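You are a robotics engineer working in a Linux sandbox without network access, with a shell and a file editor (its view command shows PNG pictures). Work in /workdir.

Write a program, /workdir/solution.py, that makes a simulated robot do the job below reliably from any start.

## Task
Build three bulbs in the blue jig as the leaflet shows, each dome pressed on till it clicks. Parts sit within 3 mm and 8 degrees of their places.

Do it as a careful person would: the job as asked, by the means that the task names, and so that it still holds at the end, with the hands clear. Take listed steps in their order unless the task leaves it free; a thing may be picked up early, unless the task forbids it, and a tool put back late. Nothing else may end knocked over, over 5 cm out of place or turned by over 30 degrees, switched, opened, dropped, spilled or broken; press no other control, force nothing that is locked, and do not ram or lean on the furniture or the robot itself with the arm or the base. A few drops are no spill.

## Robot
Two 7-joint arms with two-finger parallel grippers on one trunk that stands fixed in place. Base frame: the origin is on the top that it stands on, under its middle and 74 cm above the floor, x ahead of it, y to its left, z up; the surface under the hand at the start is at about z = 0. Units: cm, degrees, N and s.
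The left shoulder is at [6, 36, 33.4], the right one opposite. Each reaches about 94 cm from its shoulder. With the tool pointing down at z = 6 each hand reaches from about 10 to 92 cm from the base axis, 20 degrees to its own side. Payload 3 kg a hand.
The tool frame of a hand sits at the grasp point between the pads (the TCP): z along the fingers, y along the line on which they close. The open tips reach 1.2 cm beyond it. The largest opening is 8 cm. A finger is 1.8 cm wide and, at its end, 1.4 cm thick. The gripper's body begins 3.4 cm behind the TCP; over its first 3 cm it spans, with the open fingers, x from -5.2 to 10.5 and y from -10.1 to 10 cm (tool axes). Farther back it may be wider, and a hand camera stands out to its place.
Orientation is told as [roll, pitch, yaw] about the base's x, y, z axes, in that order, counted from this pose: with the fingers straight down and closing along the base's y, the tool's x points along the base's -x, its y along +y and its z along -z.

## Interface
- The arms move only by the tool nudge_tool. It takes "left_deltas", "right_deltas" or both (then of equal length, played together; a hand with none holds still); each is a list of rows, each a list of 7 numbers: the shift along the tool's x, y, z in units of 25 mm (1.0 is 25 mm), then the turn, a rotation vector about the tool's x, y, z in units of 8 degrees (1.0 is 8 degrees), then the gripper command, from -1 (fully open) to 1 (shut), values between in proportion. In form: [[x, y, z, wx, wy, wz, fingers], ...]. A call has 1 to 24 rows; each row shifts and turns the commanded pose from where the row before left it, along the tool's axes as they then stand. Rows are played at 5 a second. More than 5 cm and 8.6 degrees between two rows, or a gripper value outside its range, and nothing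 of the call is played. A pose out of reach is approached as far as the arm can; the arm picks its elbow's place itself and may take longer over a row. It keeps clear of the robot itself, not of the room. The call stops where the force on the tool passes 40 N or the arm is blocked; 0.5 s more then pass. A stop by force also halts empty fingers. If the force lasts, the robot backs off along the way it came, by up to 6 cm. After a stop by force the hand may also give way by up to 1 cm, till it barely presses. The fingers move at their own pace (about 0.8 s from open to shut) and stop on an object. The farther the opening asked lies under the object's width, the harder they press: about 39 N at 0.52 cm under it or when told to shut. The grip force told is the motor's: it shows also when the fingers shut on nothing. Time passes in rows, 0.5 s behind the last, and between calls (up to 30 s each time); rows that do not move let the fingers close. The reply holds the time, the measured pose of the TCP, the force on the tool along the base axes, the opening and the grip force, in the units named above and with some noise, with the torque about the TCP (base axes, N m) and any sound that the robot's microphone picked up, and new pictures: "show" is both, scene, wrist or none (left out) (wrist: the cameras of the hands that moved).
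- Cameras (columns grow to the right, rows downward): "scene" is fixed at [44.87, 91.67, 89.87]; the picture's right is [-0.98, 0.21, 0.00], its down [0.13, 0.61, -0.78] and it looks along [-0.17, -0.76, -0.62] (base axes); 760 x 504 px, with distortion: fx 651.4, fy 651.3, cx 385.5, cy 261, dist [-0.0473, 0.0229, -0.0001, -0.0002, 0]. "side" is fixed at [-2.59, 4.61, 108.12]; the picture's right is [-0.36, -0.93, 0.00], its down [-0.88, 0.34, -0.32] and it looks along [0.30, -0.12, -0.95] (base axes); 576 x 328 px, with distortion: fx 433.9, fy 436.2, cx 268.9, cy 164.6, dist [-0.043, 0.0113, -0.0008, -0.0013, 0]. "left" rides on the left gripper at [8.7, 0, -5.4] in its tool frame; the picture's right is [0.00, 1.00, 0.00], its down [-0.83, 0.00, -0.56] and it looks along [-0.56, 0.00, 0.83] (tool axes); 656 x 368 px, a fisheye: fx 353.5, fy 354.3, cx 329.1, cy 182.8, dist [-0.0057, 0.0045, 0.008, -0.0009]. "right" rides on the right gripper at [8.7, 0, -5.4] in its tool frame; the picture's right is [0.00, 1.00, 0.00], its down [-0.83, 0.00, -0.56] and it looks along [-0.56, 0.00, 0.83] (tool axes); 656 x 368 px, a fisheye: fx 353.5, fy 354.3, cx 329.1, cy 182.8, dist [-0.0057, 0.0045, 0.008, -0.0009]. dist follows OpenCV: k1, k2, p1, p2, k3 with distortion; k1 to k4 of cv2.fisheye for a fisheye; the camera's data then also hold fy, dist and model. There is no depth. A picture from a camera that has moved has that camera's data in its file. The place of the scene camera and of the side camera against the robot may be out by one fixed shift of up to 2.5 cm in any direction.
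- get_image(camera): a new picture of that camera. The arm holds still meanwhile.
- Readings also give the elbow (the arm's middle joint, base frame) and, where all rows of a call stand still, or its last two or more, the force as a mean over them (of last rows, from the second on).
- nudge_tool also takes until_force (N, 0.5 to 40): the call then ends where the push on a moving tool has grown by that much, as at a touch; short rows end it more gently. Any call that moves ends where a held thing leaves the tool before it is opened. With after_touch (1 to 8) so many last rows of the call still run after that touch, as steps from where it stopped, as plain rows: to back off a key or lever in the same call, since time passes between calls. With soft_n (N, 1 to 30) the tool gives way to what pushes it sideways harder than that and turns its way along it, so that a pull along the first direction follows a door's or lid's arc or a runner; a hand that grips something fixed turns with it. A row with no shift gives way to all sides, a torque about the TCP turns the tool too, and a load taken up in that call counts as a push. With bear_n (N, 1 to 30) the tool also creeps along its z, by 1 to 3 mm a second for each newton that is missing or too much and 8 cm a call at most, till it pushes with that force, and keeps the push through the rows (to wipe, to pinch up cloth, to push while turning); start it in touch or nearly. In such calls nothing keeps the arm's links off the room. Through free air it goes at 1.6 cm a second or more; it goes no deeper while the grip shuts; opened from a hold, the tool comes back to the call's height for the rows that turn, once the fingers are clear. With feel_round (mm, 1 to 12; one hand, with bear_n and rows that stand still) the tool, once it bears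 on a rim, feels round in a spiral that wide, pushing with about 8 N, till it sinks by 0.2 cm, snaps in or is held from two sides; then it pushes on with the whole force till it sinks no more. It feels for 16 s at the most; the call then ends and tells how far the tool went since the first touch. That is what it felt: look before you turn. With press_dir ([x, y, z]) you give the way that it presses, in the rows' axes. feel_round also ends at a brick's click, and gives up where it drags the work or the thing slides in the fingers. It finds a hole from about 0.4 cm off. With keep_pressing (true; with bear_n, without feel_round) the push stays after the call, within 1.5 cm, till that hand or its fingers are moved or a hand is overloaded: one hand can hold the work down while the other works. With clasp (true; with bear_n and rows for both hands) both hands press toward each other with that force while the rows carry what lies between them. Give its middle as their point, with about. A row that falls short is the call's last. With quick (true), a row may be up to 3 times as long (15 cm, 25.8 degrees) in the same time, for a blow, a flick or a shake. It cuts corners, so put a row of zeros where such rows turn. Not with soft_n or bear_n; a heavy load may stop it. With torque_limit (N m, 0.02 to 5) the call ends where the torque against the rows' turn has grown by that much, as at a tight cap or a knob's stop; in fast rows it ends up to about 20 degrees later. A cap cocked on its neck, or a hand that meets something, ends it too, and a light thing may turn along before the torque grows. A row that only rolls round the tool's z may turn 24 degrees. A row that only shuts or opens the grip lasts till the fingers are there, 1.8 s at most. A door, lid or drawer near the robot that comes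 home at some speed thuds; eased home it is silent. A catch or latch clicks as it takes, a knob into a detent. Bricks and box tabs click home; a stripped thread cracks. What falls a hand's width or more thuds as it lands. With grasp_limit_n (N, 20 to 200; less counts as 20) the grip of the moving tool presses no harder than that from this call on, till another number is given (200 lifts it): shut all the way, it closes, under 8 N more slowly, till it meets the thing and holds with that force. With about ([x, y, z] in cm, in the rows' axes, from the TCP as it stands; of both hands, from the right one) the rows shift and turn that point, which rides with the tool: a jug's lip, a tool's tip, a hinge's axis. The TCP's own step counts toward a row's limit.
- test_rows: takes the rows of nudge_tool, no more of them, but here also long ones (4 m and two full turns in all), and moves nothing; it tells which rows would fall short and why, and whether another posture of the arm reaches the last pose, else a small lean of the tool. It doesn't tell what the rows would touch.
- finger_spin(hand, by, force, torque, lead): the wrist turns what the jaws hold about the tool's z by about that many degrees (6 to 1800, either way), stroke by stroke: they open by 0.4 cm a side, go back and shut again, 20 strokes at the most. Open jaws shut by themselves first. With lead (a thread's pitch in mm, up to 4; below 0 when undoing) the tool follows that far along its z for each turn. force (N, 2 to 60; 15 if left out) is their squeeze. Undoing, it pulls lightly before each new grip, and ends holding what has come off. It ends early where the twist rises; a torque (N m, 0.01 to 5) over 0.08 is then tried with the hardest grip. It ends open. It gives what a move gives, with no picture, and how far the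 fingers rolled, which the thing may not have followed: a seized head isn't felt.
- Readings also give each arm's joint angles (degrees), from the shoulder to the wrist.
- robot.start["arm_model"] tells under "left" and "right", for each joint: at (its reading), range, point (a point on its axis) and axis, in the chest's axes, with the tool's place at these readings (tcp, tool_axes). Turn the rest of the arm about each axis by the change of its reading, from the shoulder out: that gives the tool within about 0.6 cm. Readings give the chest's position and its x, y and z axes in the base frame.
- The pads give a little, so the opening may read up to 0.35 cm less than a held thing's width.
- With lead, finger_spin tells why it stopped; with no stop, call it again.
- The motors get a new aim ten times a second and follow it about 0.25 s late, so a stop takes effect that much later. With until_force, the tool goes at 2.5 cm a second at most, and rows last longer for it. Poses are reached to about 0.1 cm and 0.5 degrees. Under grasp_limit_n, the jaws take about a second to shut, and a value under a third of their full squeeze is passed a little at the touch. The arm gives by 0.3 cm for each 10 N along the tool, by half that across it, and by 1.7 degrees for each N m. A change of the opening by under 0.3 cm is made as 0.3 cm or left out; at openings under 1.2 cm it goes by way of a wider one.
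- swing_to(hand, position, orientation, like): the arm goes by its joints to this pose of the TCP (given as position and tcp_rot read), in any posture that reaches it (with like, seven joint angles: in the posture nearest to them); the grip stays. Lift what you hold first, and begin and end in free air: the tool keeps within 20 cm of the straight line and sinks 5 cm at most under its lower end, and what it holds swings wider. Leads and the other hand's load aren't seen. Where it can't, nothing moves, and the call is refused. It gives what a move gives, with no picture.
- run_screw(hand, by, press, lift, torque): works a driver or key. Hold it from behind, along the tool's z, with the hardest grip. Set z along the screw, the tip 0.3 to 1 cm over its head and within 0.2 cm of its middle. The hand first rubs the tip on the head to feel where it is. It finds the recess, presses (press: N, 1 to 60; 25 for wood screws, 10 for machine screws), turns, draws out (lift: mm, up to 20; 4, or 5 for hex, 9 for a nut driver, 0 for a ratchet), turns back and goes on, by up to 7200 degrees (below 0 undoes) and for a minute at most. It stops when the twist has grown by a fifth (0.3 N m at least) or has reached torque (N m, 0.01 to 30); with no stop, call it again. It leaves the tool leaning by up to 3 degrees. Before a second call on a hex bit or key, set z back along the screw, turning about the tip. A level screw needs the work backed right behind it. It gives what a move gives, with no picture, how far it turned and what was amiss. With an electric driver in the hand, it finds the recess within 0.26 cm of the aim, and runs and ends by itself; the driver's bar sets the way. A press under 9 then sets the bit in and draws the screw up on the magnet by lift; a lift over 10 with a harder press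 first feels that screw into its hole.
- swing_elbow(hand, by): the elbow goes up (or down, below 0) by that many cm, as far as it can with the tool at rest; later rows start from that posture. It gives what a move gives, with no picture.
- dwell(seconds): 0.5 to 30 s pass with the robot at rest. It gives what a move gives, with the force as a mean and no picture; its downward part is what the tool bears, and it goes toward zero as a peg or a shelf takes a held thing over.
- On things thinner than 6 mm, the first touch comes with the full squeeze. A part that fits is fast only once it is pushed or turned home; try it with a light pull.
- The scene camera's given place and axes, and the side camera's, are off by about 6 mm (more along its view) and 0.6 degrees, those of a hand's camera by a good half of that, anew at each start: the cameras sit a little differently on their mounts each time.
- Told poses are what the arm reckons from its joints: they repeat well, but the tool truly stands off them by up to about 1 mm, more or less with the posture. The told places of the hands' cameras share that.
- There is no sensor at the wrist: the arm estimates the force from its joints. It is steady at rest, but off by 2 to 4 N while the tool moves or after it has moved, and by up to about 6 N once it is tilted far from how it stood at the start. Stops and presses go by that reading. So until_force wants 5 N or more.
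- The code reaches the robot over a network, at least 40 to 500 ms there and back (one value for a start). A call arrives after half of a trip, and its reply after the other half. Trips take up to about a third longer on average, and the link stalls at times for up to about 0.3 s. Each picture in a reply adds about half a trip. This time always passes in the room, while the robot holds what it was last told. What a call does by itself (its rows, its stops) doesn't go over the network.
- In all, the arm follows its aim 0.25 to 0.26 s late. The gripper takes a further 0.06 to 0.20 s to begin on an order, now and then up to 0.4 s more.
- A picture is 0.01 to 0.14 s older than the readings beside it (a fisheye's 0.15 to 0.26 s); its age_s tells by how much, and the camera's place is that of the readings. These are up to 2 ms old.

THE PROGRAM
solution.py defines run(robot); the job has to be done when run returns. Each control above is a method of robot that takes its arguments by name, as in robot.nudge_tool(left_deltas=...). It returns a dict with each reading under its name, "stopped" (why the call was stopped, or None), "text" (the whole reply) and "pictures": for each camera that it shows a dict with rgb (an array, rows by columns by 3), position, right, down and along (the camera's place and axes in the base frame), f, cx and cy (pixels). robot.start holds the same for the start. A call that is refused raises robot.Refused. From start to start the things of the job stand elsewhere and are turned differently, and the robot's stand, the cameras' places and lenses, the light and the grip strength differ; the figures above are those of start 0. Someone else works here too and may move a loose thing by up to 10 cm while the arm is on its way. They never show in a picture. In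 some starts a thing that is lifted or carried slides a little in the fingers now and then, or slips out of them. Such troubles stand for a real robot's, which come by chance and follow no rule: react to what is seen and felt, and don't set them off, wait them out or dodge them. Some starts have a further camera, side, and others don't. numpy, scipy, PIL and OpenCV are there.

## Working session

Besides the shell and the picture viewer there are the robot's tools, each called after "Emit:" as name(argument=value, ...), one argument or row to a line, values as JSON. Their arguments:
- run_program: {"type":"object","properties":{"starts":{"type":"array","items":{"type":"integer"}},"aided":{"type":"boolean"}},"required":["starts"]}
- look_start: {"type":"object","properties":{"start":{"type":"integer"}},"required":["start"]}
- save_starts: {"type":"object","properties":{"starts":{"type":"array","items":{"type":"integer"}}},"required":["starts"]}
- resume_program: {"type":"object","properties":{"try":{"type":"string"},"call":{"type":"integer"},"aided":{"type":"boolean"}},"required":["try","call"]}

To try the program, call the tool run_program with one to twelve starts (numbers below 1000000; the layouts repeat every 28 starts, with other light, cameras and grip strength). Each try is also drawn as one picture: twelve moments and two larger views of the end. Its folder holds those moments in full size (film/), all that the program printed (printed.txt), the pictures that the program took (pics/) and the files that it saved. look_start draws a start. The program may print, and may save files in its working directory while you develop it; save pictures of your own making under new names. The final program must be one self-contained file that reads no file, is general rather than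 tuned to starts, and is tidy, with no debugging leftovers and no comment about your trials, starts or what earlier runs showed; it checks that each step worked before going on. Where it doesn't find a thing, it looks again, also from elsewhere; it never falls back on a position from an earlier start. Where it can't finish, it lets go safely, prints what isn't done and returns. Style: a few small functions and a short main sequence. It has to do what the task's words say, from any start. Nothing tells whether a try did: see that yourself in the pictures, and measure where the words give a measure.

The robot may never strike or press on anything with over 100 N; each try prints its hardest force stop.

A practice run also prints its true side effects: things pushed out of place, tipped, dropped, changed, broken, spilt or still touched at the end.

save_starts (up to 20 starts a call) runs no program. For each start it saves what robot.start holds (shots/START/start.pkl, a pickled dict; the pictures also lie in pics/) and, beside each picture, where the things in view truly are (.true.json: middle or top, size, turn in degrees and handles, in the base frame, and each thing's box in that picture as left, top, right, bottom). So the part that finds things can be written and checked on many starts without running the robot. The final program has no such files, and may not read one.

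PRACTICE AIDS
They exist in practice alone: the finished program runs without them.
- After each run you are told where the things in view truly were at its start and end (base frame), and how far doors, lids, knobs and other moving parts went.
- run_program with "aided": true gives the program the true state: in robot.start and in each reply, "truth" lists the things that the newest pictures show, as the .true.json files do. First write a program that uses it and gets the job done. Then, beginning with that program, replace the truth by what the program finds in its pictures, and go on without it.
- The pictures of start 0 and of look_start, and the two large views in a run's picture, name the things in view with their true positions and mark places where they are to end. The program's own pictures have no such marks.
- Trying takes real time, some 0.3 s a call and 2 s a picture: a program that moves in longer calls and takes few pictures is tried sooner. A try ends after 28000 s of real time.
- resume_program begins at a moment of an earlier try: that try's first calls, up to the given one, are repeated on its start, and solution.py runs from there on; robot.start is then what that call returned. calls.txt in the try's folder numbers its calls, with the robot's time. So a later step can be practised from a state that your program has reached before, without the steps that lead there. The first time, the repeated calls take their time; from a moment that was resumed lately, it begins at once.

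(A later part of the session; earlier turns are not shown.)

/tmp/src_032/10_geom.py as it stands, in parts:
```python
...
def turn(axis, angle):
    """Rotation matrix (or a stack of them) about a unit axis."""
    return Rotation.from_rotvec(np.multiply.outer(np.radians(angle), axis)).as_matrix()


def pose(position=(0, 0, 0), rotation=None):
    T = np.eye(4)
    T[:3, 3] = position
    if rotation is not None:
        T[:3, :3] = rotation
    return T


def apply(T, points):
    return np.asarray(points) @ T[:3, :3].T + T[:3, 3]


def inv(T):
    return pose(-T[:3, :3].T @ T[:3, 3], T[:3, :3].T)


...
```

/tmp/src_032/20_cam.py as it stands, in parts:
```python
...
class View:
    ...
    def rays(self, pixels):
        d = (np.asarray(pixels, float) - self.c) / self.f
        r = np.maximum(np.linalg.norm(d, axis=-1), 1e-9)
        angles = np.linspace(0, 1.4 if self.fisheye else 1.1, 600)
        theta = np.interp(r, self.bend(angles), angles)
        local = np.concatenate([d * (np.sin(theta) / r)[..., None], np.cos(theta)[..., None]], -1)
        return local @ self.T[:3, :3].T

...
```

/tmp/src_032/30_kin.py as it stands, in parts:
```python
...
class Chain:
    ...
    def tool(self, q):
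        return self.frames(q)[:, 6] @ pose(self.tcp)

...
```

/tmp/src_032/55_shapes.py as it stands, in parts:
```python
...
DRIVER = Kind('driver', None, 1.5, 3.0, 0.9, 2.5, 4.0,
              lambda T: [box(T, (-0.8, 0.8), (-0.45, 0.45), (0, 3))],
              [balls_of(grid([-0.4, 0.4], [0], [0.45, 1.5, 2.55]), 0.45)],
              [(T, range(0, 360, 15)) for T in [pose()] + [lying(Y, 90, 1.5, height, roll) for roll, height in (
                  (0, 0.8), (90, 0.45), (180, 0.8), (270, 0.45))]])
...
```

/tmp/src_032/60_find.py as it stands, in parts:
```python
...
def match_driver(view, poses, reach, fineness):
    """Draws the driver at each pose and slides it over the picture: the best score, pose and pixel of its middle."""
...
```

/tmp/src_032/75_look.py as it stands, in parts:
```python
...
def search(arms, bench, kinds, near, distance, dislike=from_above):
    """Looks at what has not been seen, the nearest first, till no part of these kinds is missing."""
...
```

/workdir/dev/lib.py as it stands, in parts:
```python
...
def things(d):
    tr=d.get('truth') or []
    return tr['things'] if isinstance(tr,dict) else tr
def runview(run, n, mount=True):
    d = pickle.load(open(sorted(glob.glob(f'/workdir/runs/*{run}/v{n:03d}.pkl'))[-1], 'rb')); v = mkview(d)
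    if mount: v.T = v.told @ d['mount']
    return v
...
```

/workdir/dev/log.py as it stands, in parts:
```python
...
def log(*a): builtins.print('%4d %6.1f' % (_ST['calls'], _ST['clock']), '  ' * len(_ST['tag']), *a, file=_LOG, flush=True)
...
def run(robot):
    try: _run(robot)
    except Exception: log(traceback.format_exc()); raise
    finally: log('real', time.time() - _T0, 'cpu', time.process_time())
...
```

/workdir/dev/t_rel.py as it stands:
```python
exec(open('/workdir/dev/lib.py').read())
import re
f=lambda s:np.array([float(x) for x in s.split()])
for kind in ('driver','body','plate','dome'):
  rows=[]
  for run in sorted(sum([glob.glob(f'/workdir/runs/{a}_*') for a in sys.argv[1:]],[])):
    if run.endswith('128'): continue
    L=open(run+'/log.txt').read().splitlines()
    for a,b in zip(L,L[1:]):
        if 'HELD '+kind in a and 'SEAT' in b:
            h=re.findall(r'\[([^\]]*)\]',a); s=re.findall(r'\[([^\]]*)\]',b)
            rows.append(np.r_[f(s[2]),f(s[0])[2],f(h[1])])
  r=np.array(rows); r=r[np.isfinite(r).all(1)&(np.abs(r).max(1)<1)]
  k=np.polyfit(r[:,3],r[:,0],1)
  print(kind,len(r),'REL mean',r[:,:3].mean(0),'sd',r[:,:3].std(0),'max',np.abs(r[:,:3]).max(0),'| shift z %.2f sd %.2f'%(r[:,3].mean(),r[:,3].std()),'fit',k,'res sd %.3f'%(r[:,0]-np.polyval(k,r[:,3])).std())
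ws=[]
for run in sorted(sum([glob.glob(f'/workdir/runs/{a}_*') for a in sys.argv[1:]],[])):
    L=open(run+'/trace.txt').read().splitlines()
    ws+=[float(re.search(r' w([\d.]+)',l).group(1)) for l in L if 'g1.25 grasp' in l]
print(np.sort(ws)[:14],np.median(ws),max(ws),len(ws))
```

Emit:
run_program(
  starts=[215,216,218,221,222,224,225,227,228,233],
  aided=true,
)

```text
start 215: the program ran to its end; ended at 616 s after 362 calls; force stops 0; side effects: none; picture: runs/033_start215/film.png
truly, at the start (base frame, cm): bulb body middle [3.7, -15.8, 3.4], turned 148.0 degrees; bulb driver middle [33.0, 1.7, 1.5], turned -175.0 degrees; diode plate middle [48.4, -71.1, 0.7], turned 179.0 degrees; bulb body middle [9.8, -2.7, 3.4], turned -65.0 degrees; bulb driver middle [41.4, -15.3, 1.5], turned -84.0 degrees; diode plate middle [22.7, -61.0, 0.7], turned -131.0 degrees; bulb body middle [26.2, -28.3, 3.4], turned 116.0 degrees; bulb driver middle [43.5, -36.9, 1.5], turned -107.0 degrees; diode plate middle [20.5, -78.6, 0.7], turned 115.0 degrees; opal dome middle [41.9, -48.9, 2.1], turned 101.0 degrees; opal dome middle [36.5, -79.1, 2.1], turned 112.0 degrees; opal dome middle [35.8, -63.3, 2.1], turned 49.0 degrees; leaflet middle [58.2, -32.5, 13.3], turned -93.0 degrees
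truly, at the end (base frame, cm): bulb body middle [29.2, -51.8, 4.6], turned 90.0 degrees; bulb driver middle [29.3, -34.2, 5.5], turned -89.0 degrees; diode plate middle [48.4, -71.1, 0.7], turned 179.0 degrees; bulb body middle [29.2, -43.0, 4.6], turned -89.0 degrees; bulb driver middle [29.2, -52.3, 5.7], turned -89.0 degrees; diode plate middle [22.7, -61.0, 0.7], turned -131.0 degrees; bulb body middle [29.2, -34.2, 4.6], turned 90.0 degrees; bulb driver middle [29.2, -42.5, 5.7], turned -90.0 degrees; diode plate middle [20.5, -78.6, 0.7], turned 115.0 degrees; opal dome middle [41.9, -48.9, 2.1], turned 101.0 degrees; opal dome middle [36.5, -79.1, 2.1], turned 112.0 degrees; opal dome middle [38.0, -56.4, 2.1], turned 44.0 degrees

start 216: the program ran to its end; ended at 637 s after 325 calls; force stops 0; side effects: none; picture: runs/033_start216/film.png
truly, at the start (base frame, cm): bulb body middle [21.9, 19.1, 3.4], turned 178.0 degrees; bulb driver middle [37.8, 7.6, 1.5], turned 46.0 degrees; diode plate middle [30.0, -49.9, 0.7], turned 4.0 degrees; bulb body middle [39.4, -27.6, 3.4], turned -104.0 degrees; bulb driver middle [39.4, -5.6, 1.5], turned 89.0 degrees; diode plate middle [18.1, -28.7, 0.7], turned -106.0 degrees; bulb body middle [15.4, 5.7, 3.4], turned -112.0 degrees; bulb driver middle [24.4, 1.4, 2.1], turned -107.0 degrees; diode plate middle [26.6, -72.3, 0.7], turned -180.0 degrees; opal dome middle [14.6, -16.8, 2.1], turned -165.0 degrees; opal dome middle [44.5, -50.5, 2.1], turned 110.0 degrees; opal dome middle [3.5, -63.3, 2.1], turned 73.0 degrees; leaflet middle [60.4, -10.5, 13.3], turned -85.0 degrees
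truly, at the end (base frame, cm): bulb body middle [29.2, -31.8, 4.6], turned 91.0 degrees; bulb driver middle [29.2, -31.3, 5.7], turned -89.0 degrees; diode plate middle [30.0, -49.9, 0.7], turned 4.0 degrees; bulb body middle [29.2, -14.1, 4.6], turned -90.0 degrees; bulb driver middle [29.2, -23.0, 5.5], turned -89.0 degrees; diode plate middle [46.3, 21.1, 0.7], turned -75.0 degrees; bulb body middle [29.2, -23.0, 4.6], turned -89.0 degrees; bulb driver middle [29.2, -14.2, 5.5], turned -90.0 degrees; diode plate middle [26.6, -72.3, 0.7], turned -180.0 degrees; opal dome middle [14.6, -16.8, 2.1], turned -165.0 degrees; opal dome middle [44.5, -50.5, 2.1], turned 110.0 degrees; opal dome middle [3.5, -63.3, 2.1], turned 73.0 degrees

start 218: the program ran to its end; ended at 568 s after 320 calls; force stops 0; side effects: none; picture: runs/033_start218/film.png
truly, at the start (base frame, cm): bulb body middle [43.7, 21.2, 3.4], turned -109.0 degrees; bulb driver middle [26.0, 20.7, 2.1], turned 126.0 degrees; diode plate middle [40.1, -18.5, 0.7], turned -35.0 degrees; bulb body middle [23.2, -15.1, 3.4], turned 78.0 degrees; bulb driver middle [22.7, 1.0, 1.5], turned 155.0 degrees; diode plate middle [28.7, -31.9, 0.7], turned -180.0 degrees; bulb body middle [23.6, 13.6, 4.0], turned -172.0 degrees; bulb driver middle [29.5, 13.2, 2.1], turned -40.0 degrees; diode plate middle [19.0, -63.1, 0.7], turned 133.0 degrees; opal dome middle [43.5, -35.8, 2.1], turned -88.0 degrees; opal dome middle [3.9, -51.1, 2.1], turned 3.0 degrees; opal dome middle [35.9, -49.4, 2.1], turned -145.0 degrees; leaflet middle [61.0, -13.5, 13.3], turned -87.0 degrees
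truly, at the end (base frame, cm): bulb body middle [29.2, -21.8, 4.6], turned -88.0 degrees; bulb driver middle [29.2, -21.8, 5.5], turned -89.0 degrees; diode plate middle [40.1, -18.5, 0.7], turned -35.0 degrees; bulb body middle [29.2, -13.0, 4.6], turned 90.0 degrees; bulb driver middle [29.2, -4.2, 5.5], turned -89.0 degrees; diode plate middle [28.7, -31.9, 0.7], turned -180.0 degrees; bulb body middle [29.2, -4.2, 4.6], turned 91.0 degrees; bulb driver middle [29.2, -12.5, 5.7], turned -89.0 degrees; diode plate middle [19.0, -63.1, 0.7], turned 133.0 degrees; opal dome middle [43.5, -35.8, 2.1], turned -88.0 degrees; opal dome middle [3.9, -51.1, 2.1], turned 3.0 degrees; opal dome middle [35.9, -49.4, 2.1], turned -145.0 degrees

start 221: the program ran to its end; ended at 400 s after 268 calls; force stops 0; side effects: none; picture: runs/033_start221/film.png
truly, at the start (base frame, cm): bulb body middle [42.6, 6.4, 3.4], turned -44.0 degrees; bulb driver middle [44.6, 14.9, 1.5], turned 13.0 degrees; diode plate middle [44.5, -40.6, 0.7], turned 63.0 degrees; bulb body middle [27.7, 21.8, 4.0], turned -75.0 degrees; bulb driver middle [13.8, -8.3, 1.5], turned -159.0 degrees; diode plate middle [37.9, -57.1, 0.7], turned -150.0 degrees; bulb body middle [28.1, 7.9, 4.0], turned -3.0 degrees; bulb driver middle [19.9, -3.2, 1.5], turned -171.0 degrees; diode plate middle [27.7, -36.8, 0.7], turned 146.0 degrees; opal dome middle [16.1, -21.5, 2.1], turned -81.0 degrees; opal dome middle [23.0, -60.2, 2.1], turned -152.0 degrees; opal dome middle [40.8, -15.3, 2.1], turned 160.0 degrees; leaflet middle [59.9, -12.9, 13.3], turned -95.0 degrees; scrap tray middle [32.2, 46.0, 1.5], turned -90.0 degrees
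truly, at the end (base frame, cm): bulb body middle [29.2, -13.0, 4.6], turned -90.0 degrees; bulb driver middle [29.2, -21.7, 5.5], turned -89.0 degrees; diode plate middle [44.5, -40.6, 0.7], turned 63.0 degrees; bulb body middle [29.2, -21.8, 4.6], turned -89.0 degrees; bulb driver middle [29.2, -4.1, 5.5], turned -90.0 degrees; diode plate middle [37.9, -57.1, 0.7], turned -150.0 degrees; bulb body middle [29.2, -4.2, 4.6], turned -90.0 degrees; bulb driver middle [29.2, -13.0, 5.5], turned -90.0 degrees; diode plate middle [27.7, -36.8, 0.7], turned 146.0 degrees; opal dome middle [16.1, -21.5, 2.1], turned -81.0 degrees; opal dome middle [23.0, -60.2, 2.1], turned -152.0 degrees; opal dome middle [40.8, -15.3, 2.1], turned 160.0 degrees

start 222: the program ran to its end; ended at 624 s after 396 calls; force stops 0; side effects: none; picture: runs/033_start222/film.png
truly, at the start (base frame, cm): bulb body middle [25.2, 14.7, 4.0], turned -139.0 degrees; bulb driver middle [25.4, 36.5, 2.1], turned 29.0 degrees; diode plate middle [11.9, -21.7, 0.7], turned -49.0 degrees; bulb body middle [45.6, 35.5, 3.4], turned 104.0 degrees; bulb driver middle [31.2, 24.8, 2.1], turned -107.0 degrees; diode plate middle [47.9, -36.4, 0.7], turned 168.0 degrees; bulb body middle [14.9, 6.4, 3.4], turned -133.0 degrees; bulb driver middle [18.1, 29.1, 1.5], turned -149.0 degrees; diode plate middle [24.6, -35.2, 0.7], turned -79.0 degrees; opal dome middle [19.1, -10.4, 2.1], turned 85.0 degrees; opal dome middle [36.4, -1.7, 2.1], turned 129.0 degrees; opal dome middle [37.8, -16.7, 2.1], turned 58.0 degrees; leaflet middle [54.1, -8.2, 13.3], turned -92.0 degrees; scrap tray middle [32.2, 56.0, 1.5], turned -90.0 degrees; leaflet middle [60.1, 83.0, 13.3], turned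 -90.0 degrees
truly, at the end (base frame, cm): bulb body middle [29.2, 5.8, 4.6], turned -91.0 degrees; bulb driver middle [29.4, -12.1, 5.9], turned -171.0 degrees; diode plate middle [11.9, -21.7, 0.7], turned -49.0 degrees; bulb body middle [29.2, -11.8, 4.6], turned 93.0 degrees; bulb driver middle [29.2, 5.8, 5.5], turned -91.0 degrees; diode plate middle [47.9, -36.4, 0.7], turned 168.0 degrees; bulb body middle [29.2, -3.0, 4.6], turned -90.0 degrees; bulb driver middle [29.2, -2.5, 5.7], turned -90.0 degrees; diode plate middle [24.6, -35.2, 0.7], turned -79.0 degrees; opal dome middle [19.1, -10.4, 2.1], turned 85.0 degrees; opal dome middle [36.4, -1.7, 2.1], turned 129.0 degrees; opal dome middle [37.8, -16.7, 2.1], turned 58.0 degrees

start 224: the program ran to its end; ended at 678 s after 420 calls; force stops 0; side effects: none; picture: runs/033_start224/film.png
truly, at the start (base frame, cm): bulb body middle [48.7, 8.7, 3.4], turned -147.0 degrees; bulb driver middle [7.5, 7.7, 1.5], turned -10.0 degrees; diode plate middle [20.6, -26.7, 0.7], turned -174.0 degrees; bulb body middle [22.2, 26.7, 4.0], turned 54.0 degrees; bulb driver middle [29.5, 19.6, 2.1], turned 80.0 degrees; diode plate middle [19.7, -49.1, 0.7], turned -68.0 degrees; bulb body middle [19.4, -9.3, 3.4], turned -141.0 degrees; bulb driver middle [25.8, 13.8, 2.1], turned 21.0 degrees; diode plate middle [15.1, -62.6, 0.7], turned 139.0 degrees; opal dome middle [33.4, -32.1, 2.1], turned -107.0 degrees; opal dome middle [42.2, -12.7, 2.1], turned -163.0 degrees; opal dome middle [34.9, -53.4, 2.1], turned -72.0 degrees; leaflet middle [59.6, -18.6, 13.3], turned -92.0 degrees
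truly, at the end (base frame, cm): bulb body middle [29.2, -13.0, 4.6], turned -87.0 degrees; bulb driver middle [29.6, -21.7, 6.1], turned -82.0 degrees; diode plate middle [20.6, -26.7, 0.7], turned -174.0 degrees; bulb body middle [29.2, -21.8, 4.6], turned 86.0 degrees; bulb driver middle [29.2, -13.0, 5.8], turned 46.0 degrees; diode plate middle [19.7, -49.1, 0.7], turned -68.0 degrees; bulb body middle [29.2, -4.2, 4.6], turned -91.0 degrees; bulb driver middle [29.2, -4.2, 5.5], turned -91.0 degrees; diode plate middle [15.1, -62.6, 0.7], turned 139.0 degrees; opal dome middle [33.4, -32.1, 2.1], turned -107.0 degrees; opal dome middle [42.2, -12.7, 2.1], turned -163.0 degrees; opal dome middle [34.9, -53.4, 2.1], turned -72.0 degrees

start 225: the program ran to its end; ended at 698 s after 316 calls; force stops 0; side effects: none; picture: runs/033_start225/film.png
truly, at the start (base frame, cm): bulb body middle [18.4, 4.2, 3.4], turned -85.0 degrees; bulb driver middle [46.6, -21.0, 1.5], turned 167.0 degrees; diode plate middle [40.2, -25.3, 0.7], turned -142.0 degrees; bulb body middle [42.6, 3.5, 3.4], turned -177.0 degrees; bulb driver middle [9.1, 14.7, 1.5], turned -56.0 degrees; diode plate middle [20.0, -54.0, 0.7], turned -141.0 degrees; bulb body middle [26.6, 21.5, 3.4], turned 66.0 degrees; bulb driver middle [28.0, 6.6, 2.1], turned 98.0 degrees; diode plate middle [19.1, -32.5, 0.7], turned -147.0 degrees; opal dome middle [15.4, -23.4, 2.1], turned 173.0 degrees; opal dome middle [41.5, -41.4, 2.1], turned -128.0 degrees; opal dome middle [30.9, -41.4, 2.1], turned 59.0 degrees; leaflet middle [60.1, -16.6, 13.3], turned -86.0 degrees; scrap tray middle [32.2, 36.0, 1.5], turned -90.0 degrees
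truly, at the end (base frame, cm): bulb body middle [29.2, -14.2, 4.6], turned -89.0 degrees; bulb driver middle [29.2, -23.1, 5.5], turned -92.0 degrees; diode plate middle [40.2, -25.3, 0.7], turned -142.0 degrees; bulb body middle [29.2, -23.0, 4.6], turned 88.0 degrees; bulb driver middle [29.2, -31.3, 5.7], turned -91.0 degrees; diode plate middle [20.0, -54.0, 0.7], turned -141.0 degrees; bulb body middle [29.2, -31.8, 4.6], turned 90.0 degrees; bulb driver middle [29.2, -14.2, 5.5], turned -90.0 degrees; diode plate middle [14.3, -11.1, 0.7], turned 153.0 degrees; opal dome middle [15.4, -23.4, 2.1], turned 173.0 degrees; opal dome middle [41.5, -41.4, 2.1], turned -128.0 degrees; opal dome middle [30.9, -41.4, 2.1], turned 59.0 degrees

start 227: the program ran to its end; ended at 531 s after 301 calls; force stops 0; side effects: none; picture: runs/033_start227/film.png
truly, at the start (base frame, cm): bulb body middle [28.5, 25.9, 4.0], turned 14.0 degrees; bulb driver middle [26.8, 40.4, 1.5], turned 130.0 degrees; diode plate middle [23.2, 3.9, 0.7], turned -101.0 degrees; bulb body middle [12.9, 0.5, 3.4], turned 83.0 degrees; bulb driver middle [41.3, 7.8, 1.5], turned 111.0 degrees; diode plate middle [14.8, -10.5, 0.7], turned -103.0 degrees; bulb body middle [46.4, 23.8, 3.4], turned -1.0 degrees; bulb driver middle [40.4, 33.7, 1.5], turned -28.0 degrees; diode plate middle [44.9, -17.3, 0.7], turned 164.0 degrees; opal dome middle [27.0, -22.8, 2.1], turned 172.0 degrees; opal dome middle [23.9, -49.5, 2.1], turned -53.0 degrees; opal dome middle [17.4, -23.4, 2.1], turned 172.0 degrees; leaflet middle [62.2, -12.6, 13.3], turned -90.0 degrees
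truly, at the end (base frame, cm): bulb body middle [29.2, 5.8, 4.6], turned 83.0 degrees; bulb driver middle [29.2, -3.0, 5.5], turned -90.0 degrees; diode plate middle [23.2, 3.9, 0.7], turned -101.0 degrees; bulb body middle [29.2, -11.8, 4.6], turned 89.0 degrees; bulb driver middle [29.1, -11.8, 5.5], turned -91.0 degrees; diode plate middle [14.8, -10.5, 0.7], turned -103.0 degrees; bulb body middle [29.2, -3.0, 4.6], turned -90.0 degrees; bulb driver middle [29.6, 5.6, 6.1], turned -106.0 degrees; diode plate middle [44.9, -17.3, 0.7], turned 164.0 degrees; opal dome middle [27.0, -22.8, 2.1], turned 172.0 degrees; opal dome middle [23.9, -49.5, 2.1], turned -53.0 degrees; opal dome middle [17.4, -23.4, 2.1], turned 172.0 degrees

start 228: the program ran to its end; ended at 544 s after 311 calls; force stops 0; side effects: none; picture: runs/033_start228/film.png
truly, at the start (base frame, cm): bulb body middle [39.4, -4.5, 3.4], turned 85.0 degrees; bulb driver middle [28.4, 24.3, 2.1], turned 84.0 degrees; diode plate middle [21.1, -38.9, 0.7], turned 30.0 degrees; bulb body middle [22.6, 9.9, 4.0], turned -180.0 degrees; bulb driver middle [16.3, 4.3, 1.5], turned 129.0 degrees; diode plate middle [39.2, -58.5, 0.7], turned 56.0 degrees; bulb body middle [16.0, -9.3, 3.4], turned -91.0 degrees; bulb driver middle [33.1, -5.1, 1.5], turned 110.0 degrees; diode plate middle [30.6, -46.3, 0.7], turned -91.0 degrees; opal dome middle [40.2, -22.1, 2.1], turned -43.0 degrees; opal dome middle [6.9, -16.5, 2.1], turned -79.0 degrees; opal dome middle [39.9, -37.2, 2.1], turned -161.0 degrees; leaflet middle [56.1, -0.2, 13.3], turned -90.0 degrees
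truly, at the end (base frame, cm): bulb body middle [29.2, -13.0, 4.6], turned 90.0 degrees; bulb driver middle [29.2, -13.0, 5.5], turned -90.0 degrees; diode plate middle [21.1, -38.9, 0.7], turned 30.0 degrees; bulb body middle [29.2, -21.8, 4.6], turned 90.0 degrees; bulb driver middle [29.2, -4.2, 5.5], turned -91.0 degrees; diode plate middle [39.2, -58.5, 0.7], turned 56.0 degrees; bulb body middle [29.2, -4.2, 4.6], turned -91.0 degrees; bulb driver middle [29.2, -21.9, 5.5], turned -90.0 degrees; diode plate middle [30.6, -46.3, 0.7], turned -91.0 degrees; opal dome middle [40.2, -22.1, 2.1], turned -43.0 degrees; opal dome middle [6.9, -16.5, 2.1], turned -79.0 degrees; opal dome middle [39.9, -37.2, 2.1], turned -161.0 degrees

start 233: the program ran to its end; ended at 593 s after 327 calls; force stops 0; side effects: none; picture: runs/033_start233/film.png
truly, at the start (base frame, cm): bulb body middle [44.8, 7.6, 3.4], turned -104.0 degrees; bulb driver middle [35.0, 30.8, 1.5], turned 151.0 degrees; diode plate middle [41.4, -22.7, 0.7], turned -106.0 degrees; bulb body middle [40.0, -7.8, 3.4], turned -98.0 degrees; bulb driver middle [32.1, 25.5, 2.1], turned -4.0 degrees; diode plate middle [26.3, -35.4, 0.7], turned -1.0 degrees; bulb body middle [15.3, 4.9, 3.4], turned 31.0 degrees; bulb driver middle [25.8, 35.0, 1.5], turned 11.0 degrees; diode plate middle [36.0, -63.6, 0.7], turned -83.0 degrees; opal dome middle [14.2, -9.3, 2.1], turned -154.0 degrees; opal dome middle [9.6, -20.4, 2.1], turned 157.0 degrees; opal dome middle [41.6, -40.6, 2.1], turned 143.0 degrees; leaflet middle [60.9, -7.6, 13.3], turned -90.0 degrees
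truly, at the end (base frame, cm): bulb body middle [29.2, -4.2, 4.6], turned -86.0 degrees; bulb driver middle [29.2, -13.5, 5.7], turned -89.0 degrees; diode plate middle [41.4, -22.7, 0.7], turned -106.0 degrees; bulb body middle [29.2, -13.0, 4.6], turned -89.0 degrees; bulb driver middle [29.2, -4.2, 5.5], turned -86.0 degrees; diode plate middle [26.3, -35.4, 0.7], turned -1.0 degrees; bulb body middle [29.2, -21.8, 4.6], turned 87.0 degrees; bulb driver middle [29.2, -21.8, 5.5], turned -94.0 degrees; opal dome middle [14.2, -9.3, 2.1], turned -154.0 degrees; opal dome middle [9.6, -20.4, 2.1], turned 157.0 degrees; opal dome middle [41.6, -40.6, 2.1], turned 143.0 degrees
```

```bash
cd /workdir; cat > dev/askew.py <<'EOF'
import glob,re,sys
for d in sorted(glob.glob(f'/workdir/runs/{sys.argv[1]}_start*')):
    out=''
    for l in open(d+'/log.txt'):
        if 'STAGE' in l:
            if out: print(out)
            out=d[-3:]+' '+re.sub(r'\s+',' ',l.split('STAGE')[1]).strip()[2:-6]+']'
        elif 'INBODY' in l:
            m=re.search(r'axis \[([^\]]*)\] m([\d.]+) TRUE \[([^\]]*)\] (\S+) (\S+) \[[\d.]+, ([\d.]+)',l)
            if not m: out+=' | ?'+l.split('INBODY')[1][:60].strip(); continue
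            ax=[float(x) for x in m[1].split()]; p=[float(x) for x in m[3].split()]
            out+=' | est%+.0f,%+.0f m%s true%+.0f,%+.0f t%s y%.0f top%s'%(ax[0]*57,ax[1]*57,m[2][2:],p[0]*10,p[1]*10,m[4],float(m[5]),m[6])
        elif 'touch' in l: out+=' T%.2f'%float(l.split()[-1])
        elif out and ('STUCK' in l): out+=' STUCK'
    print(out)
EOF
python3 dev/askew.py 033 | cut -c1-260
```

```text
215 1.15 off [-0.03 0.4] | est+0,-40 m94 true+0,-5 t40 y-90 top7.4 T0.41 | est+0,-34 m94 true+0,-6 t38 y-90 top7.4 T0.43 | est+0,-34 m94 true+0,-6 t38 y-89 top7.4 T0.44 | est+0,-34 m94 true+0,-6 t38 y-89 top7.4
215 5.0 off [-0.01 0.1] | est+1,+40 m94 true+0,+3 t46 y-89 top7.4 T0.40 | est+1,+34 m94 true+0,+3 t41 y-89 top7.4 T0.43 | est+1,+34 m94 true+0,+4 t39 y-89 top7.4 T0.43 | est+1,+34 m94 true+0,+4 t39 y-90 top7.4
215 2.5 off [ 0.11 -0.0] | est+0,+0 m87 true+1,-1 t0 y-89 top7.0
216 1.15 off [ 0.03 -0.4] | est+1,+34 m95 true-1,+6 t37 y-91 top7.4 T0.50 | est+1,+34 m95 true-1,+5 t37 y-90 top7.4 T0.48 | est+1,+34 m95 true-1,+5 t37 y-89 top7.4 T0.49 | est+0,+0 m87 true-1,+0 t0 y-89 top7.0
216 2.5 off [ 0.01 -0.2] | est+0,+0 m88 true-1,+0 t0 y-90 top7.0
216 1.15 off [ 0.09 -0.4] | est+1,+34 m93 true+0,+5 t39 y-89 top7.4 T0.42 | est+1,+34 m92 true-1,+5 t39 y-89 top7.4 T0.41 | est+1,+34 m92 true-1,+5 t39 y-88 top7.4 T0.43 | est+1,+34 m92 true-1,+5 t39 y-89 top7.4
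218 2.5 off [0. 0.1] | est+34,+1 m99 true+7,-0 t39 y-89 top7.3 T0.26 | est+0,+0 m89 true+0,-0 t0 y-89 top7.0
218 2.5 off [ 0.18 -0.2] | est+1,+40 m95 true+0,+4 t42 y-94 top7.4 T0.46 | est+1,+40 m95 true+0,+4 t42 y-92 top7.4 T0.43 | est+1,+40 m95 true+0,+4 t42 y-92 top7.4 T0.46 | est+1,+34 m95 true+0,+5 t39 y-89 top7.4
218 1.15 off [-0.07 -0.3] | est-0,+34 m94 true-0,+5 t38 y-92 top7.4 T0.41 | est-0,+34 m95 true-0,+5 t37 y-88 top7.4 T0.41 | est+0,+0 m90 true-0,-0 t0 y-89 top7.0
221 1.15 off [-0.1 -0.3] | est+0,+0 m87 true-0,+0 t0 y-90 top7.0
221 1.15 off [0.04 0.3] | est+1,-34 m95 true-0,-4 t38 y-89 top7.4 T0.48 | est+1,-34 m95 true-0,-5 t38 y-89 top7.4 T0.45 | est+0,+0 m87 true-0,+1 t0 y-90 top7.0
221 1.15 off [ 0.01 -0.4] | est+9,+0 m83 true-1,+1 t0 y-89 top7.0
222 1.15 off [-0.42 -0.1] | est+34,-0 m99 true+7,-1 t39 y-91 top7.3 T0.28 | est+0,+0 m86 true+0,-0 t0 y-91 top7.0
222 1.15 off [ 0.04 -0.3] | est-1,+40 m93 true+0,+4 t39 y-90 top7.4 T0.43 | est-1,+34 m93 true+0,+5 t39 y-91 top7.4 T0.44 | est-1,+40 m94 true+0,+5 t39 y-90 top7.4 T0.44 | est-1,+34 m95 true+0,+5 t37 y-90 top7.4 STUCK
222 2.5 off [0.05 0.3] | est+23,-40 m87 true+6,-2 t58 y-149 top7.4 T0.50 | est+26,+9 m84 true+4,-2 t56 y-151 top7.5 T0.28 | est+26,+9 m84 true+3,-2 t63 y-170 top7.2 T0.20 | est+26,+9 m84 true+3,-3 t63 y-171 top7.2
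224 1.15 off [-0.04 -0.3] | est+0,+0 m86 true+0,-0 t0 y-91 top7.0
224 5.0 off [0.01 0.2] | est-23,-40 m70 true-2,-0 t90 y48 top6.5 | est-23,-40 m71 true-2,-0 t89 y47 top6.6 | est-23,-40 m70 true-2,-0 t89 y46 top6.6 | est-23,-40 m69 true-0,-0 t90 y46 top6.6
224 5.0 off [-0.2 -0.2] | est+1,-40 m61 true+3,-2 t48 y-20 top7.8 T0.80 | est+25,+10 m66 true+4,+4 t47 y-50 top7.8 T0.83 | est+1,-26 m59 true+4,+2 t47 y-39 top7.8 T0.76 | est+34,+1 m94 true+3,+0 t50 y-82 top7.5
225 5.0 off [0.26 0.0] | est-1,-34 m95 true+0,-5 t37 y-92 top7.4 T0.43 | est-1,-18 m91 true+0,-3 t16 y-92 top7.5 T-0.04 | est+0,+0 m91 true+0,-1 t0 y-92 top7.0
225 1.15 off [-0.05 -0.4] | est+0,+0 m91 true-0,+0 t0 y-90 top7.0
225 1.15 off [-0.05 -0.3] | est+0,+34 m93 true+0,+5 t38 y-91 top7.4 T0.44 | est+0,+34 m94 true+0,+5 t38 y-91 top7.4 T0.43 | est+0,+34 m94 true+0,+5 t37 y-91 top7.4 T0.44 | est+0,+34 m94 true+0,+5 t38 y-91 top7.4
227 5.0 off [0.02 0.1] | est+0,+0 m88 true-1,-0 t0 y-91 top7.0
227 5.0 off [0.38 0.1] | est-1,+34 m62 true+6,-1 t41 y-178 top7.7 T0.72 | est-1,+34 m61 true+4,+1 t43 y-174 top7.7 T0.74 | est+33,-8 m92 true+4,-2 t54 y-102 top7.4 T0.43 | est+33,-8 m93 true+4,-2 t52 y-106 top7.5
227 1.15 off [-0.07 0.4] | est-9,+9 m91 true-2,+2 t12 y-91 top7.4 T0.13 | est+0,+0 m89 true+0,-0 t0 y-90 top7.0
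228 1.15 off [-0.42 0.0] | est+26,-0 m97 true+5,-0 t24 y-91 top7.5 T0.41 | est+0,+0 m89 true-0,-0 t0 y-91 top7.0
228 1.15 off [0.46 0] | est-26,+0 m94 true-5,-0 t24 y-90 top7.5 T0.48 | est+0,+0 m88 true+0,-0 t0 y-90 top7.0
228 2.5 off [-0.01 -0.3] | est+6,+40 m91 true+2,+5 t37 y-90 top7.5 T0.48 | est+0,+0 m92 true+1,-1 t0 y-90 top7.0
233 2.5 off [-0.24 0.0] | est-34,-2 m95 true-6,-0 t39 y-86 top7.3 T0.29 | est-34,-2 m93 true-5,-0 t31 y-86 top7.4 T0.45 | est+0,+0 m88 true+1,-0 t0 y-86 top7.0
233 1.15 off [0. 0.3] | est+0,-34 m94 true+0,-5 t38 y-87 top7.4 T0.47 | est+0,-34 m94 true+0,-5 t38 y-88 top7.4 T0.45 | est+0,-34 m94 true+0,-5 t38 y-89 top7.4 T0.45 | est+0,-34 m95 true+0,-5 t38 y-89 top7.4
233 1.15 off [0.39 0.0] | est+0,+0 m87 true-0,-0 t0 y-94 top7.0
```

```bash
cd /workdir && for s in 215 216; do a=$(grep -m1 STAGE runs/033_start$s/log.txt | awk '{print $1}'); awk -v a=$a '$1>a+6 && $1<a+36' runs/033_start$s/trace.txt | grep -E "until=(6|12)" | cut -c1-150; done; grep -B3 -A3 STUCK runs/033_start222/log.txt | tail -12 | cut -c1-170
```

```text
 215  389.1  r nudge n7 g0.00 until=6 T[ 29.19 -52.49   8.61][ 0.   0.  89.8] w0.00 F [0. 0. 1.]  stopped in row 6 ( 
 216  390.7  r nudge n6 g0.00 until=12 T[ 29.17 -51.91   8.64][-0.3  0.2 89.6] w0.00 F [0. 2. 2.]  stopped in row 5 ( 
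 225  407.9  r nudge n7 g0.00 until=6 T[ 29.2  -52.51   8.63][ 0.  -0.2 90.1] w0.00 F [ 2.  1. -0.]  stopped in row 5 ( 
 226  409.3  r nudge n6 g0.00 until=12 T[ 29.22 -52.1    8.72][ 0.   0.  90.1] w0.00 F [2. 0. 3.]  stopped in row 4 ( 
 235  426.7  r nudge n7 g0.00 until=6 T[ 29.18 -52.54   8.64][-0.1  0.1 89.8] w0.00 F [-1.  2.  1.]  stopped in row 5 ( 
 236  428.1  r nudge n6 g0.00 until=12 T[ 29.21 -52.1    8.74][-0.2  0.2 89.8] w0.00 F [-1. -1.  5.]  stopped in row 4 ( 
 201  401.0  l nudge n7 g0.00 until=6 T[ 29.21 -22.21   8.7 ][ 0.1  0.1 89.2] w0.00 F [ 0.  1. -1.]  stopped in row 6 ( 
 202  403.0  l nudge n6 g0.00 until=12 T[ 29.37 -23.24   9.02][ 0.1  0.1 89.2] w0.00 F [ 1.  1. -2.]  stopped in row 6 ( 
 211  425.2  l nudge n7 g0.00 until=6 T[ 29.14 -22.21   8.68][ 0.2 -0.1 88.9] w0.00 F [ 2.  4. -1.]  stopped in row 6 ( 
 212  427.3  l nudge n6 g0.00 until=12 T[ 29.37 -23.38   8.95][ 0.2 -0.1 88.9] w0.00 F [ 2.  4. -3.]  stopped in row 6 ( 
 221  449.6  l nudge n7 g0.00 until=6 T[ 29.17 -22.27   8.69][ 0.2 -0.  89.2] w0.00 F [-1.  0. -1.]  stopped in row 6 ( 
 222  451.6  l nudge n6 g0.00 until=12 T[ 29.37 -23.79   8.42][ 0.2 -0.  89.2] w0.00 F [ 2.  3. -0.]   
  91  152.2    STUCK the body doesn't sit right
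  91  152.2  recover  
  93  155.6    put_aside right 
  95  158.8      set_down  <plan right <body [29.15  5.79  9.38] yaw90 tilt0.0 m1.00 d0> cost0.7 sockNone goal[12.17 13.01  0.  ] g[-0. -0. 30.]>
--
 300  448.5    pic 53 r T[29.74 34.71 13.7 ][10.5 28.6 50.1]
 300  448.5  pick  <plan right <driver [25.54 36.73  0.6 ] yaw7 tilt0.0 m0.91 d22> cost13.1 sockNone goal[46.17 33.01  0.  ] g[ 16. -13. 104.]>
 301  453.7    NO ROUTE right [57.7 64.7 15.7 47.  11.4 84.3 12.5] [-139.54  -56.55 -139.11   86.78  -34.28   36.27  -23.12] [29.68 34.72 13.66 25.6  36.54 10.28]
 301  453.7    STUCK there is no clear way
 301  453.7  recover  
 302  484.9    search   [body driver plate dome] [29.74 34.71 13.7 ] 36
 302  484.9  inspect   <driver [25.54 36.73  0.6 ] yaw7 tilt0.0 m0.91 d22>
```

```bash
cd /workdir && cat > /tmp/t9.py <<'EOF'
import glob,re,numpy as np,sys
V=lambda s:np.array(s.split(),float)
R=[]
for d in sorted(sum((glob.glob(f'/workdir/runs/{r}_start*') for r in sys.argv[1:]),[])):
    L=open(d+'/log.txt').read().split('\n'); h0=None
    for i,l in enumerate(L):
        m=re.search(r'HELD0 driver m([\d.]+) w([\d.]+) prior err \[([^\]]*)\] err \[([^\]]*)\]',l)
        if m: h0=m
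        if 'insert  <plan' in l and '<driver' in l:
            m=re.search(r'HELD driver m([\d.]+) w([\d.]+) prior err \[([^\]]*)\] err \[([^\]]*)\] (.*)',L[i+2]); s=re.search(r'REL \[([^\]]*)\]',L[i+3])
            if m and s: R.append(np.r_[float(h0[1]),V(h0[3]),V(h0[4]),V(m[3]),V(m[4]),V(s[1])])
R=np.array(R); np.set_printoptions(precision=3,suppress=True)
print(len(R),'m0',R[:,0].min(),R[:,0].mean())
for n,k in (('prior0',1),('post0',4),('prior1',7),('post1',10),('REL',13)): print(n,R[:,k:k+3].mean(0),R[:,k:k+3].std(0))
print(np.sort(R[:,13])); print('slides',np.sort(R[:,6]-R[:,9]).round(2))
EOF
python3 /tmp/t9.py 033
```

```text
Traceback (most recent call last):
  File "/tmp/t9.py", line 13, in <module>
    print(len(R),'m0',R[:,0].min(),R[:,0].mean())
                      ~^^^^^
IndexError: too many indices for array: array is 1-dimensional, but 2 were indexed
```

```bash
cd /workdir && python3 - <<'EOF'
s=open('/tmp/t9.py').read()
s=s.replace("if 'insert  <plan' in l and '<driver' in l:","if 'HELD driver' in l and 'SEAT' in L[i+1] and h0:").replace("L[i+2])","l)").replace("L[i+3])","L[i+1])").replace("V(s[1])])","V(s[1])]); h0=None")
open('/workdir/dev/t_rel.py','w').write(s)
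EOF
python3 dev/t_rel.py 033
```

```text
30 m0 0.85 0.9083333333333333
prior0 [0.035 0.009 0.003] [0.082 0.041 0.018]
post0 [0.052 0.021 0.005] [0.096 0.086 0.016]
prior1 [ 0.057  0.004 -0.007] [0.095 0.096 0.056]
post1 [ 0.055  0.012 -0.041] [0.091 0.075 0.104]
REL [-0.047  0.007  0.041] [0.111 0.043 0.104]
[-0.3  -0.22 -0.22 -0.18 -0.14 -0.14 -0.11 -0.11 -0.1  -0.1  -0.08 -0.08
 -0.07 -0.06 -0.06 -0.03 -0.02 -0.02 -0.01 -0.01 -0.01  0.    0.01  0.03
  0.04  0.05  0.05  0.07  0.18  0.24]
slides [-0.09 -0.07 -0.05 -0.05 -0.04 -0.04 -0.04 -0.03 -0.03 -0.02 -0.02 -0.02
 -0.01 -0.01 -0.01  0.01  0.01  0.01  0.02  0.02  0.03  0.04  0.04  0.05
  0.05  0.08  0.08  0.09  0.14  0.22]
```

```bash
cd /workdir && cat > dev/t_abc.py <<'EOF'
exec(open('/workdir/dev/lib.py').read())
import re
V=lambda s:np.array(s.split(),float)
def sight(run,n,T0):
    v=runview(run,n); tool=v.tool; v.hidden[:]=0
    best=[]
    for angle in range(-6,7,2):
        sw=pose([0,0,.9])@pose(rotation=turn(Y,angle))@pose([0,0,-.9])
        m,T,px=match_driver(v,[tool@sw@T0],0.8,22); best.append((m,angle,px))
    m,_,px=best[3]; s=v.rays(px)@tool[:3,:3]; e=apply(inv(tool),v.eye); mid=apply(T0,DRIVER.middle)
    p=e+s*((mid[2]-e[2])/s[2]); t=min((t for t in things(v.d) if 'driver' in t['name']),key=lambda t:np.linalg.norm(t['centre']-tool[:3,3]))
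    return p[0]-mid[0],max(best,key=lambda b:b[0])[1],apply(inv(tool),np.array(t['centre']))-mid,t.get('tilt')
R=[]
for d in sorted(sum((glob.glob(f'/workdir/runs/{r}_start*') for r in sys.argv[1:]),[])):
    L=open(d+'/log.txt').read().split('\n'); a=None
    for i,l in enumerate(L):
        if 'HELD0' in l: a=int(L[i-1].split()[3])
        if 'HELD driver' in l and 'SEAT' in L[i+1] and a:
            c=int(L[i-1].split()[3]); run=d[14:]; T0=runview(run,a).d['held'][1]
            A,B,C=(sight(run,n,T0) for n in (a,a+1,c))
            sx=V(re.search(r'err \[([^\]]*)\] REL',L[i+1])[1])[0]; need=sx+C[2][0]
            R.append([A[0],B[0],C[0],need,A[2][2],C[2][2]]); a=None
            print(run[-3:],'x %.2f %.2f %.2f need %.2f'%tuple(R[-1][:4]),'true x %.2f %.2f z %.2f %.2f'%(A[2][0],C[2][0],A[2][2],C[2][2]),'sw',A[1],B[1],C[1],'tilt',B[3],C[3],'seat %.2f'%sx)
R=np.array(R); np.save('/tmp/abc.npy',R)
for cols in ([0],[1],[2],[0,2],[1,2],[0,1,2]):
    A=np.c_[R[:,cols],np.ones(len(R))]; c=np.linalg.lstsq(A,R[:,3],rcond=None)[0]; print(cols,c,'%.3f'%(R[:,3]-A@c).std())
EOF
python3 dev/t_abc.py 033
```

```text
215 x 0.04 0.03 0.03 need -0.07 true x -0.02 -0.01 z 0.00 -0.02 sw 2 0 0 tilt 1 1 seat -0.06
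215 x 0.04 0.04 0.08 need -0.02 true x 0.06 0.02 z 0.00 0.08 sw 0 -4 0 tilt 0 1 seat -0.04
215 x 0.04 0.10 -0.01 need -0.08 true x -0.04 -0.02 z 0.00 0.01 sw 0 0 -2 tilt 1 0 seat -0.06
216 x 0.13 0.10 -0.14 need -0.09 true x 0.07 -0.14 z 0.00 0.02 sw 2 -4 2 tilt 0 0 seat 0.05
216 x 0.09 0.16 0.17 need 0.08 true x -0.03 0.08 z -0.00 -0.01 sw 2 -2 -6 tilt 1 1 seat -0.00
216 x 0.10 0.10 0.01 need -0.08 true x -0.07 -0.19 z 0.00 -0.03 sw -6 -6 0 tilt 0 1 seat 0.11
218 x 0.09 0.04 0.03 need 0.02 true x -0.04 -0.08 z 0.00 -0.02 sw -2 -4 2 tilt 1 1 seat 0.10
218 x 0.08 0.31 0.15 need -0.08 true x 0.00 -0.08 z 0.00 0.14 sw 2 -2 2 tilt 1 1 seat -0.00
218 x 0.07 0.10 -0.14 need -0.10 true x -0.12 -0.08 z 0.00 0.04 sw -4 -2 -6 tilt 0 0 seat -0.02
221 x 0.04 0.03 0.00 need -0.10 true x 0.01 -0.03 z -0.00 0.05 sw 2 2 0 tilt 1 0 seat -0.07
221 x 0.10 0.01 0.10 need 0.11 true x -0.24 -0.17 z 0.00 -0.01 sw -6 -6 -6 tilt 0 0 seat 0.28
221 x 0.06 0.04 0.30 need 0.26 true x -0.00 -0.01 z 0.00 -0.04 sw 2 -2 -6 tilt 4 3 seat 0.27
222 x 0.07 0.04 0.22 need -0.00 true x -0.00 0.01 z 0.00 0.09 sw 6 0 -6 tilt 1 0 seat -0.01
222 x 0.08 0.10 0.04 need 0.04 true x -0.03 0.01 z 0.00 -0.04 sw 0 0 0 tilt 1 1 seat 0.03
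222 x 0.10 0.10 0.03 need -0.02 true x 0.11 0.13 z 0.00 0.05 sw 2 -4 -6 tilt 1 1 seat -0.15
224 x 0.17 0.10 -0.03 need -0.05 true x -0.06 -0.06 z 0.00 0.04 sw -6 -6 0 tilt 0 0 seat 0.01
224 x 0.11 0.03 0.03 need -0.06 true x 0.00 -0.07 z -0.00 0.08 sw -6 -6 0 tilt 1 1 seat 0.01
224 x 0.03 0.03 0.04 need 0.01 true x -0.11 -0.11 z 0.01 0.03 sw -2 -2 -6 tilt 1 0 seat 0.12
225 x 0.17 0.16 -0.10 need -0.21 true x -0.20 -0.16 z -0.00 -0.02 sw 4 -2 2 tilt 0 1 seat -0.05
225 x 0.10 -0.03 -0.06 need -0.14 true x -0.13 -0.09 z 0.00 -0.03 sw 6 4 2 tilt 3 2 seat -0.05
225 x 0.07 0.10 0.15 need -0.00 true x -0.06 -0.05 z 0.00 -0.05 sw 2 0 -6 tilt 2 2 seat 0.05
227 x 0.03 -0.02 -0.31 need -0.26 true x -0.07 -0.13 z -0.01 -0.10 sw -4 -4 -2 tilt 2 2 seat -0.13
227 x 0.05 0.04 -0.03 need 0.03 true x -0.04 0.01 z 0.00 -0.07 sw 2 -2 2 tilt 0 0 seat 0.02
227 x -0.00 0.03 -0.06 need -0.28 true x 0.04 -0.09 z -0.10 0.12 sw 0 -6 -2 tilt 3 1 seat -0.19
228 x 0.06 0.03 0.10 need 0.01 true x -0.05 -0.01 z 0.00 0.03 sw -2 -2 -2 tilt 1 1 seat 0.02
228 x 0.05 0.01 -0.05 need -0.08 true x -0.16 -0.10 z 0.00 -0.05 sw 6 6 2 tilt 3 3 seat 0.02
228 x 0.03 0.04 0.04 need 0.02 true x 0.08 0.02 z -0.00 -0.04 sw -4 -4 -6 tilt 2 2 seat 0.00
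233 x 0.10 0.06 0.06 need 0.03 true x 0.11 0.03 z 0.00 0.01 sw -4 -6 -2 tilt 1 1 seat 0.00
233 x 0.08 0.08 0.11 need 0.02 true x -0.06 0.03 z -0.00 -0.01 sw 0 -2 4 tilt 1 1 seat -0.01
233 x 0.10 0.11 0.26 need 0.23 true x 0.01 0.19 z -0.00 0.01 sw 2 0 2 tilt 2 1 seat 0.04
[0] [ 0.21 -0.05] 0.114
[1] [ 0.11 -0.04] 0.114
[2] [ 0.74 -0.05] 0.068
[0, 2] [ 0.25  0.74 -0.07] 0.067
[1, 2] [-0.26  0.77 -0.04] 0.066
[0, 1, 2] [ 0.51 -0.4   0.79 -0.07] 0.064
```

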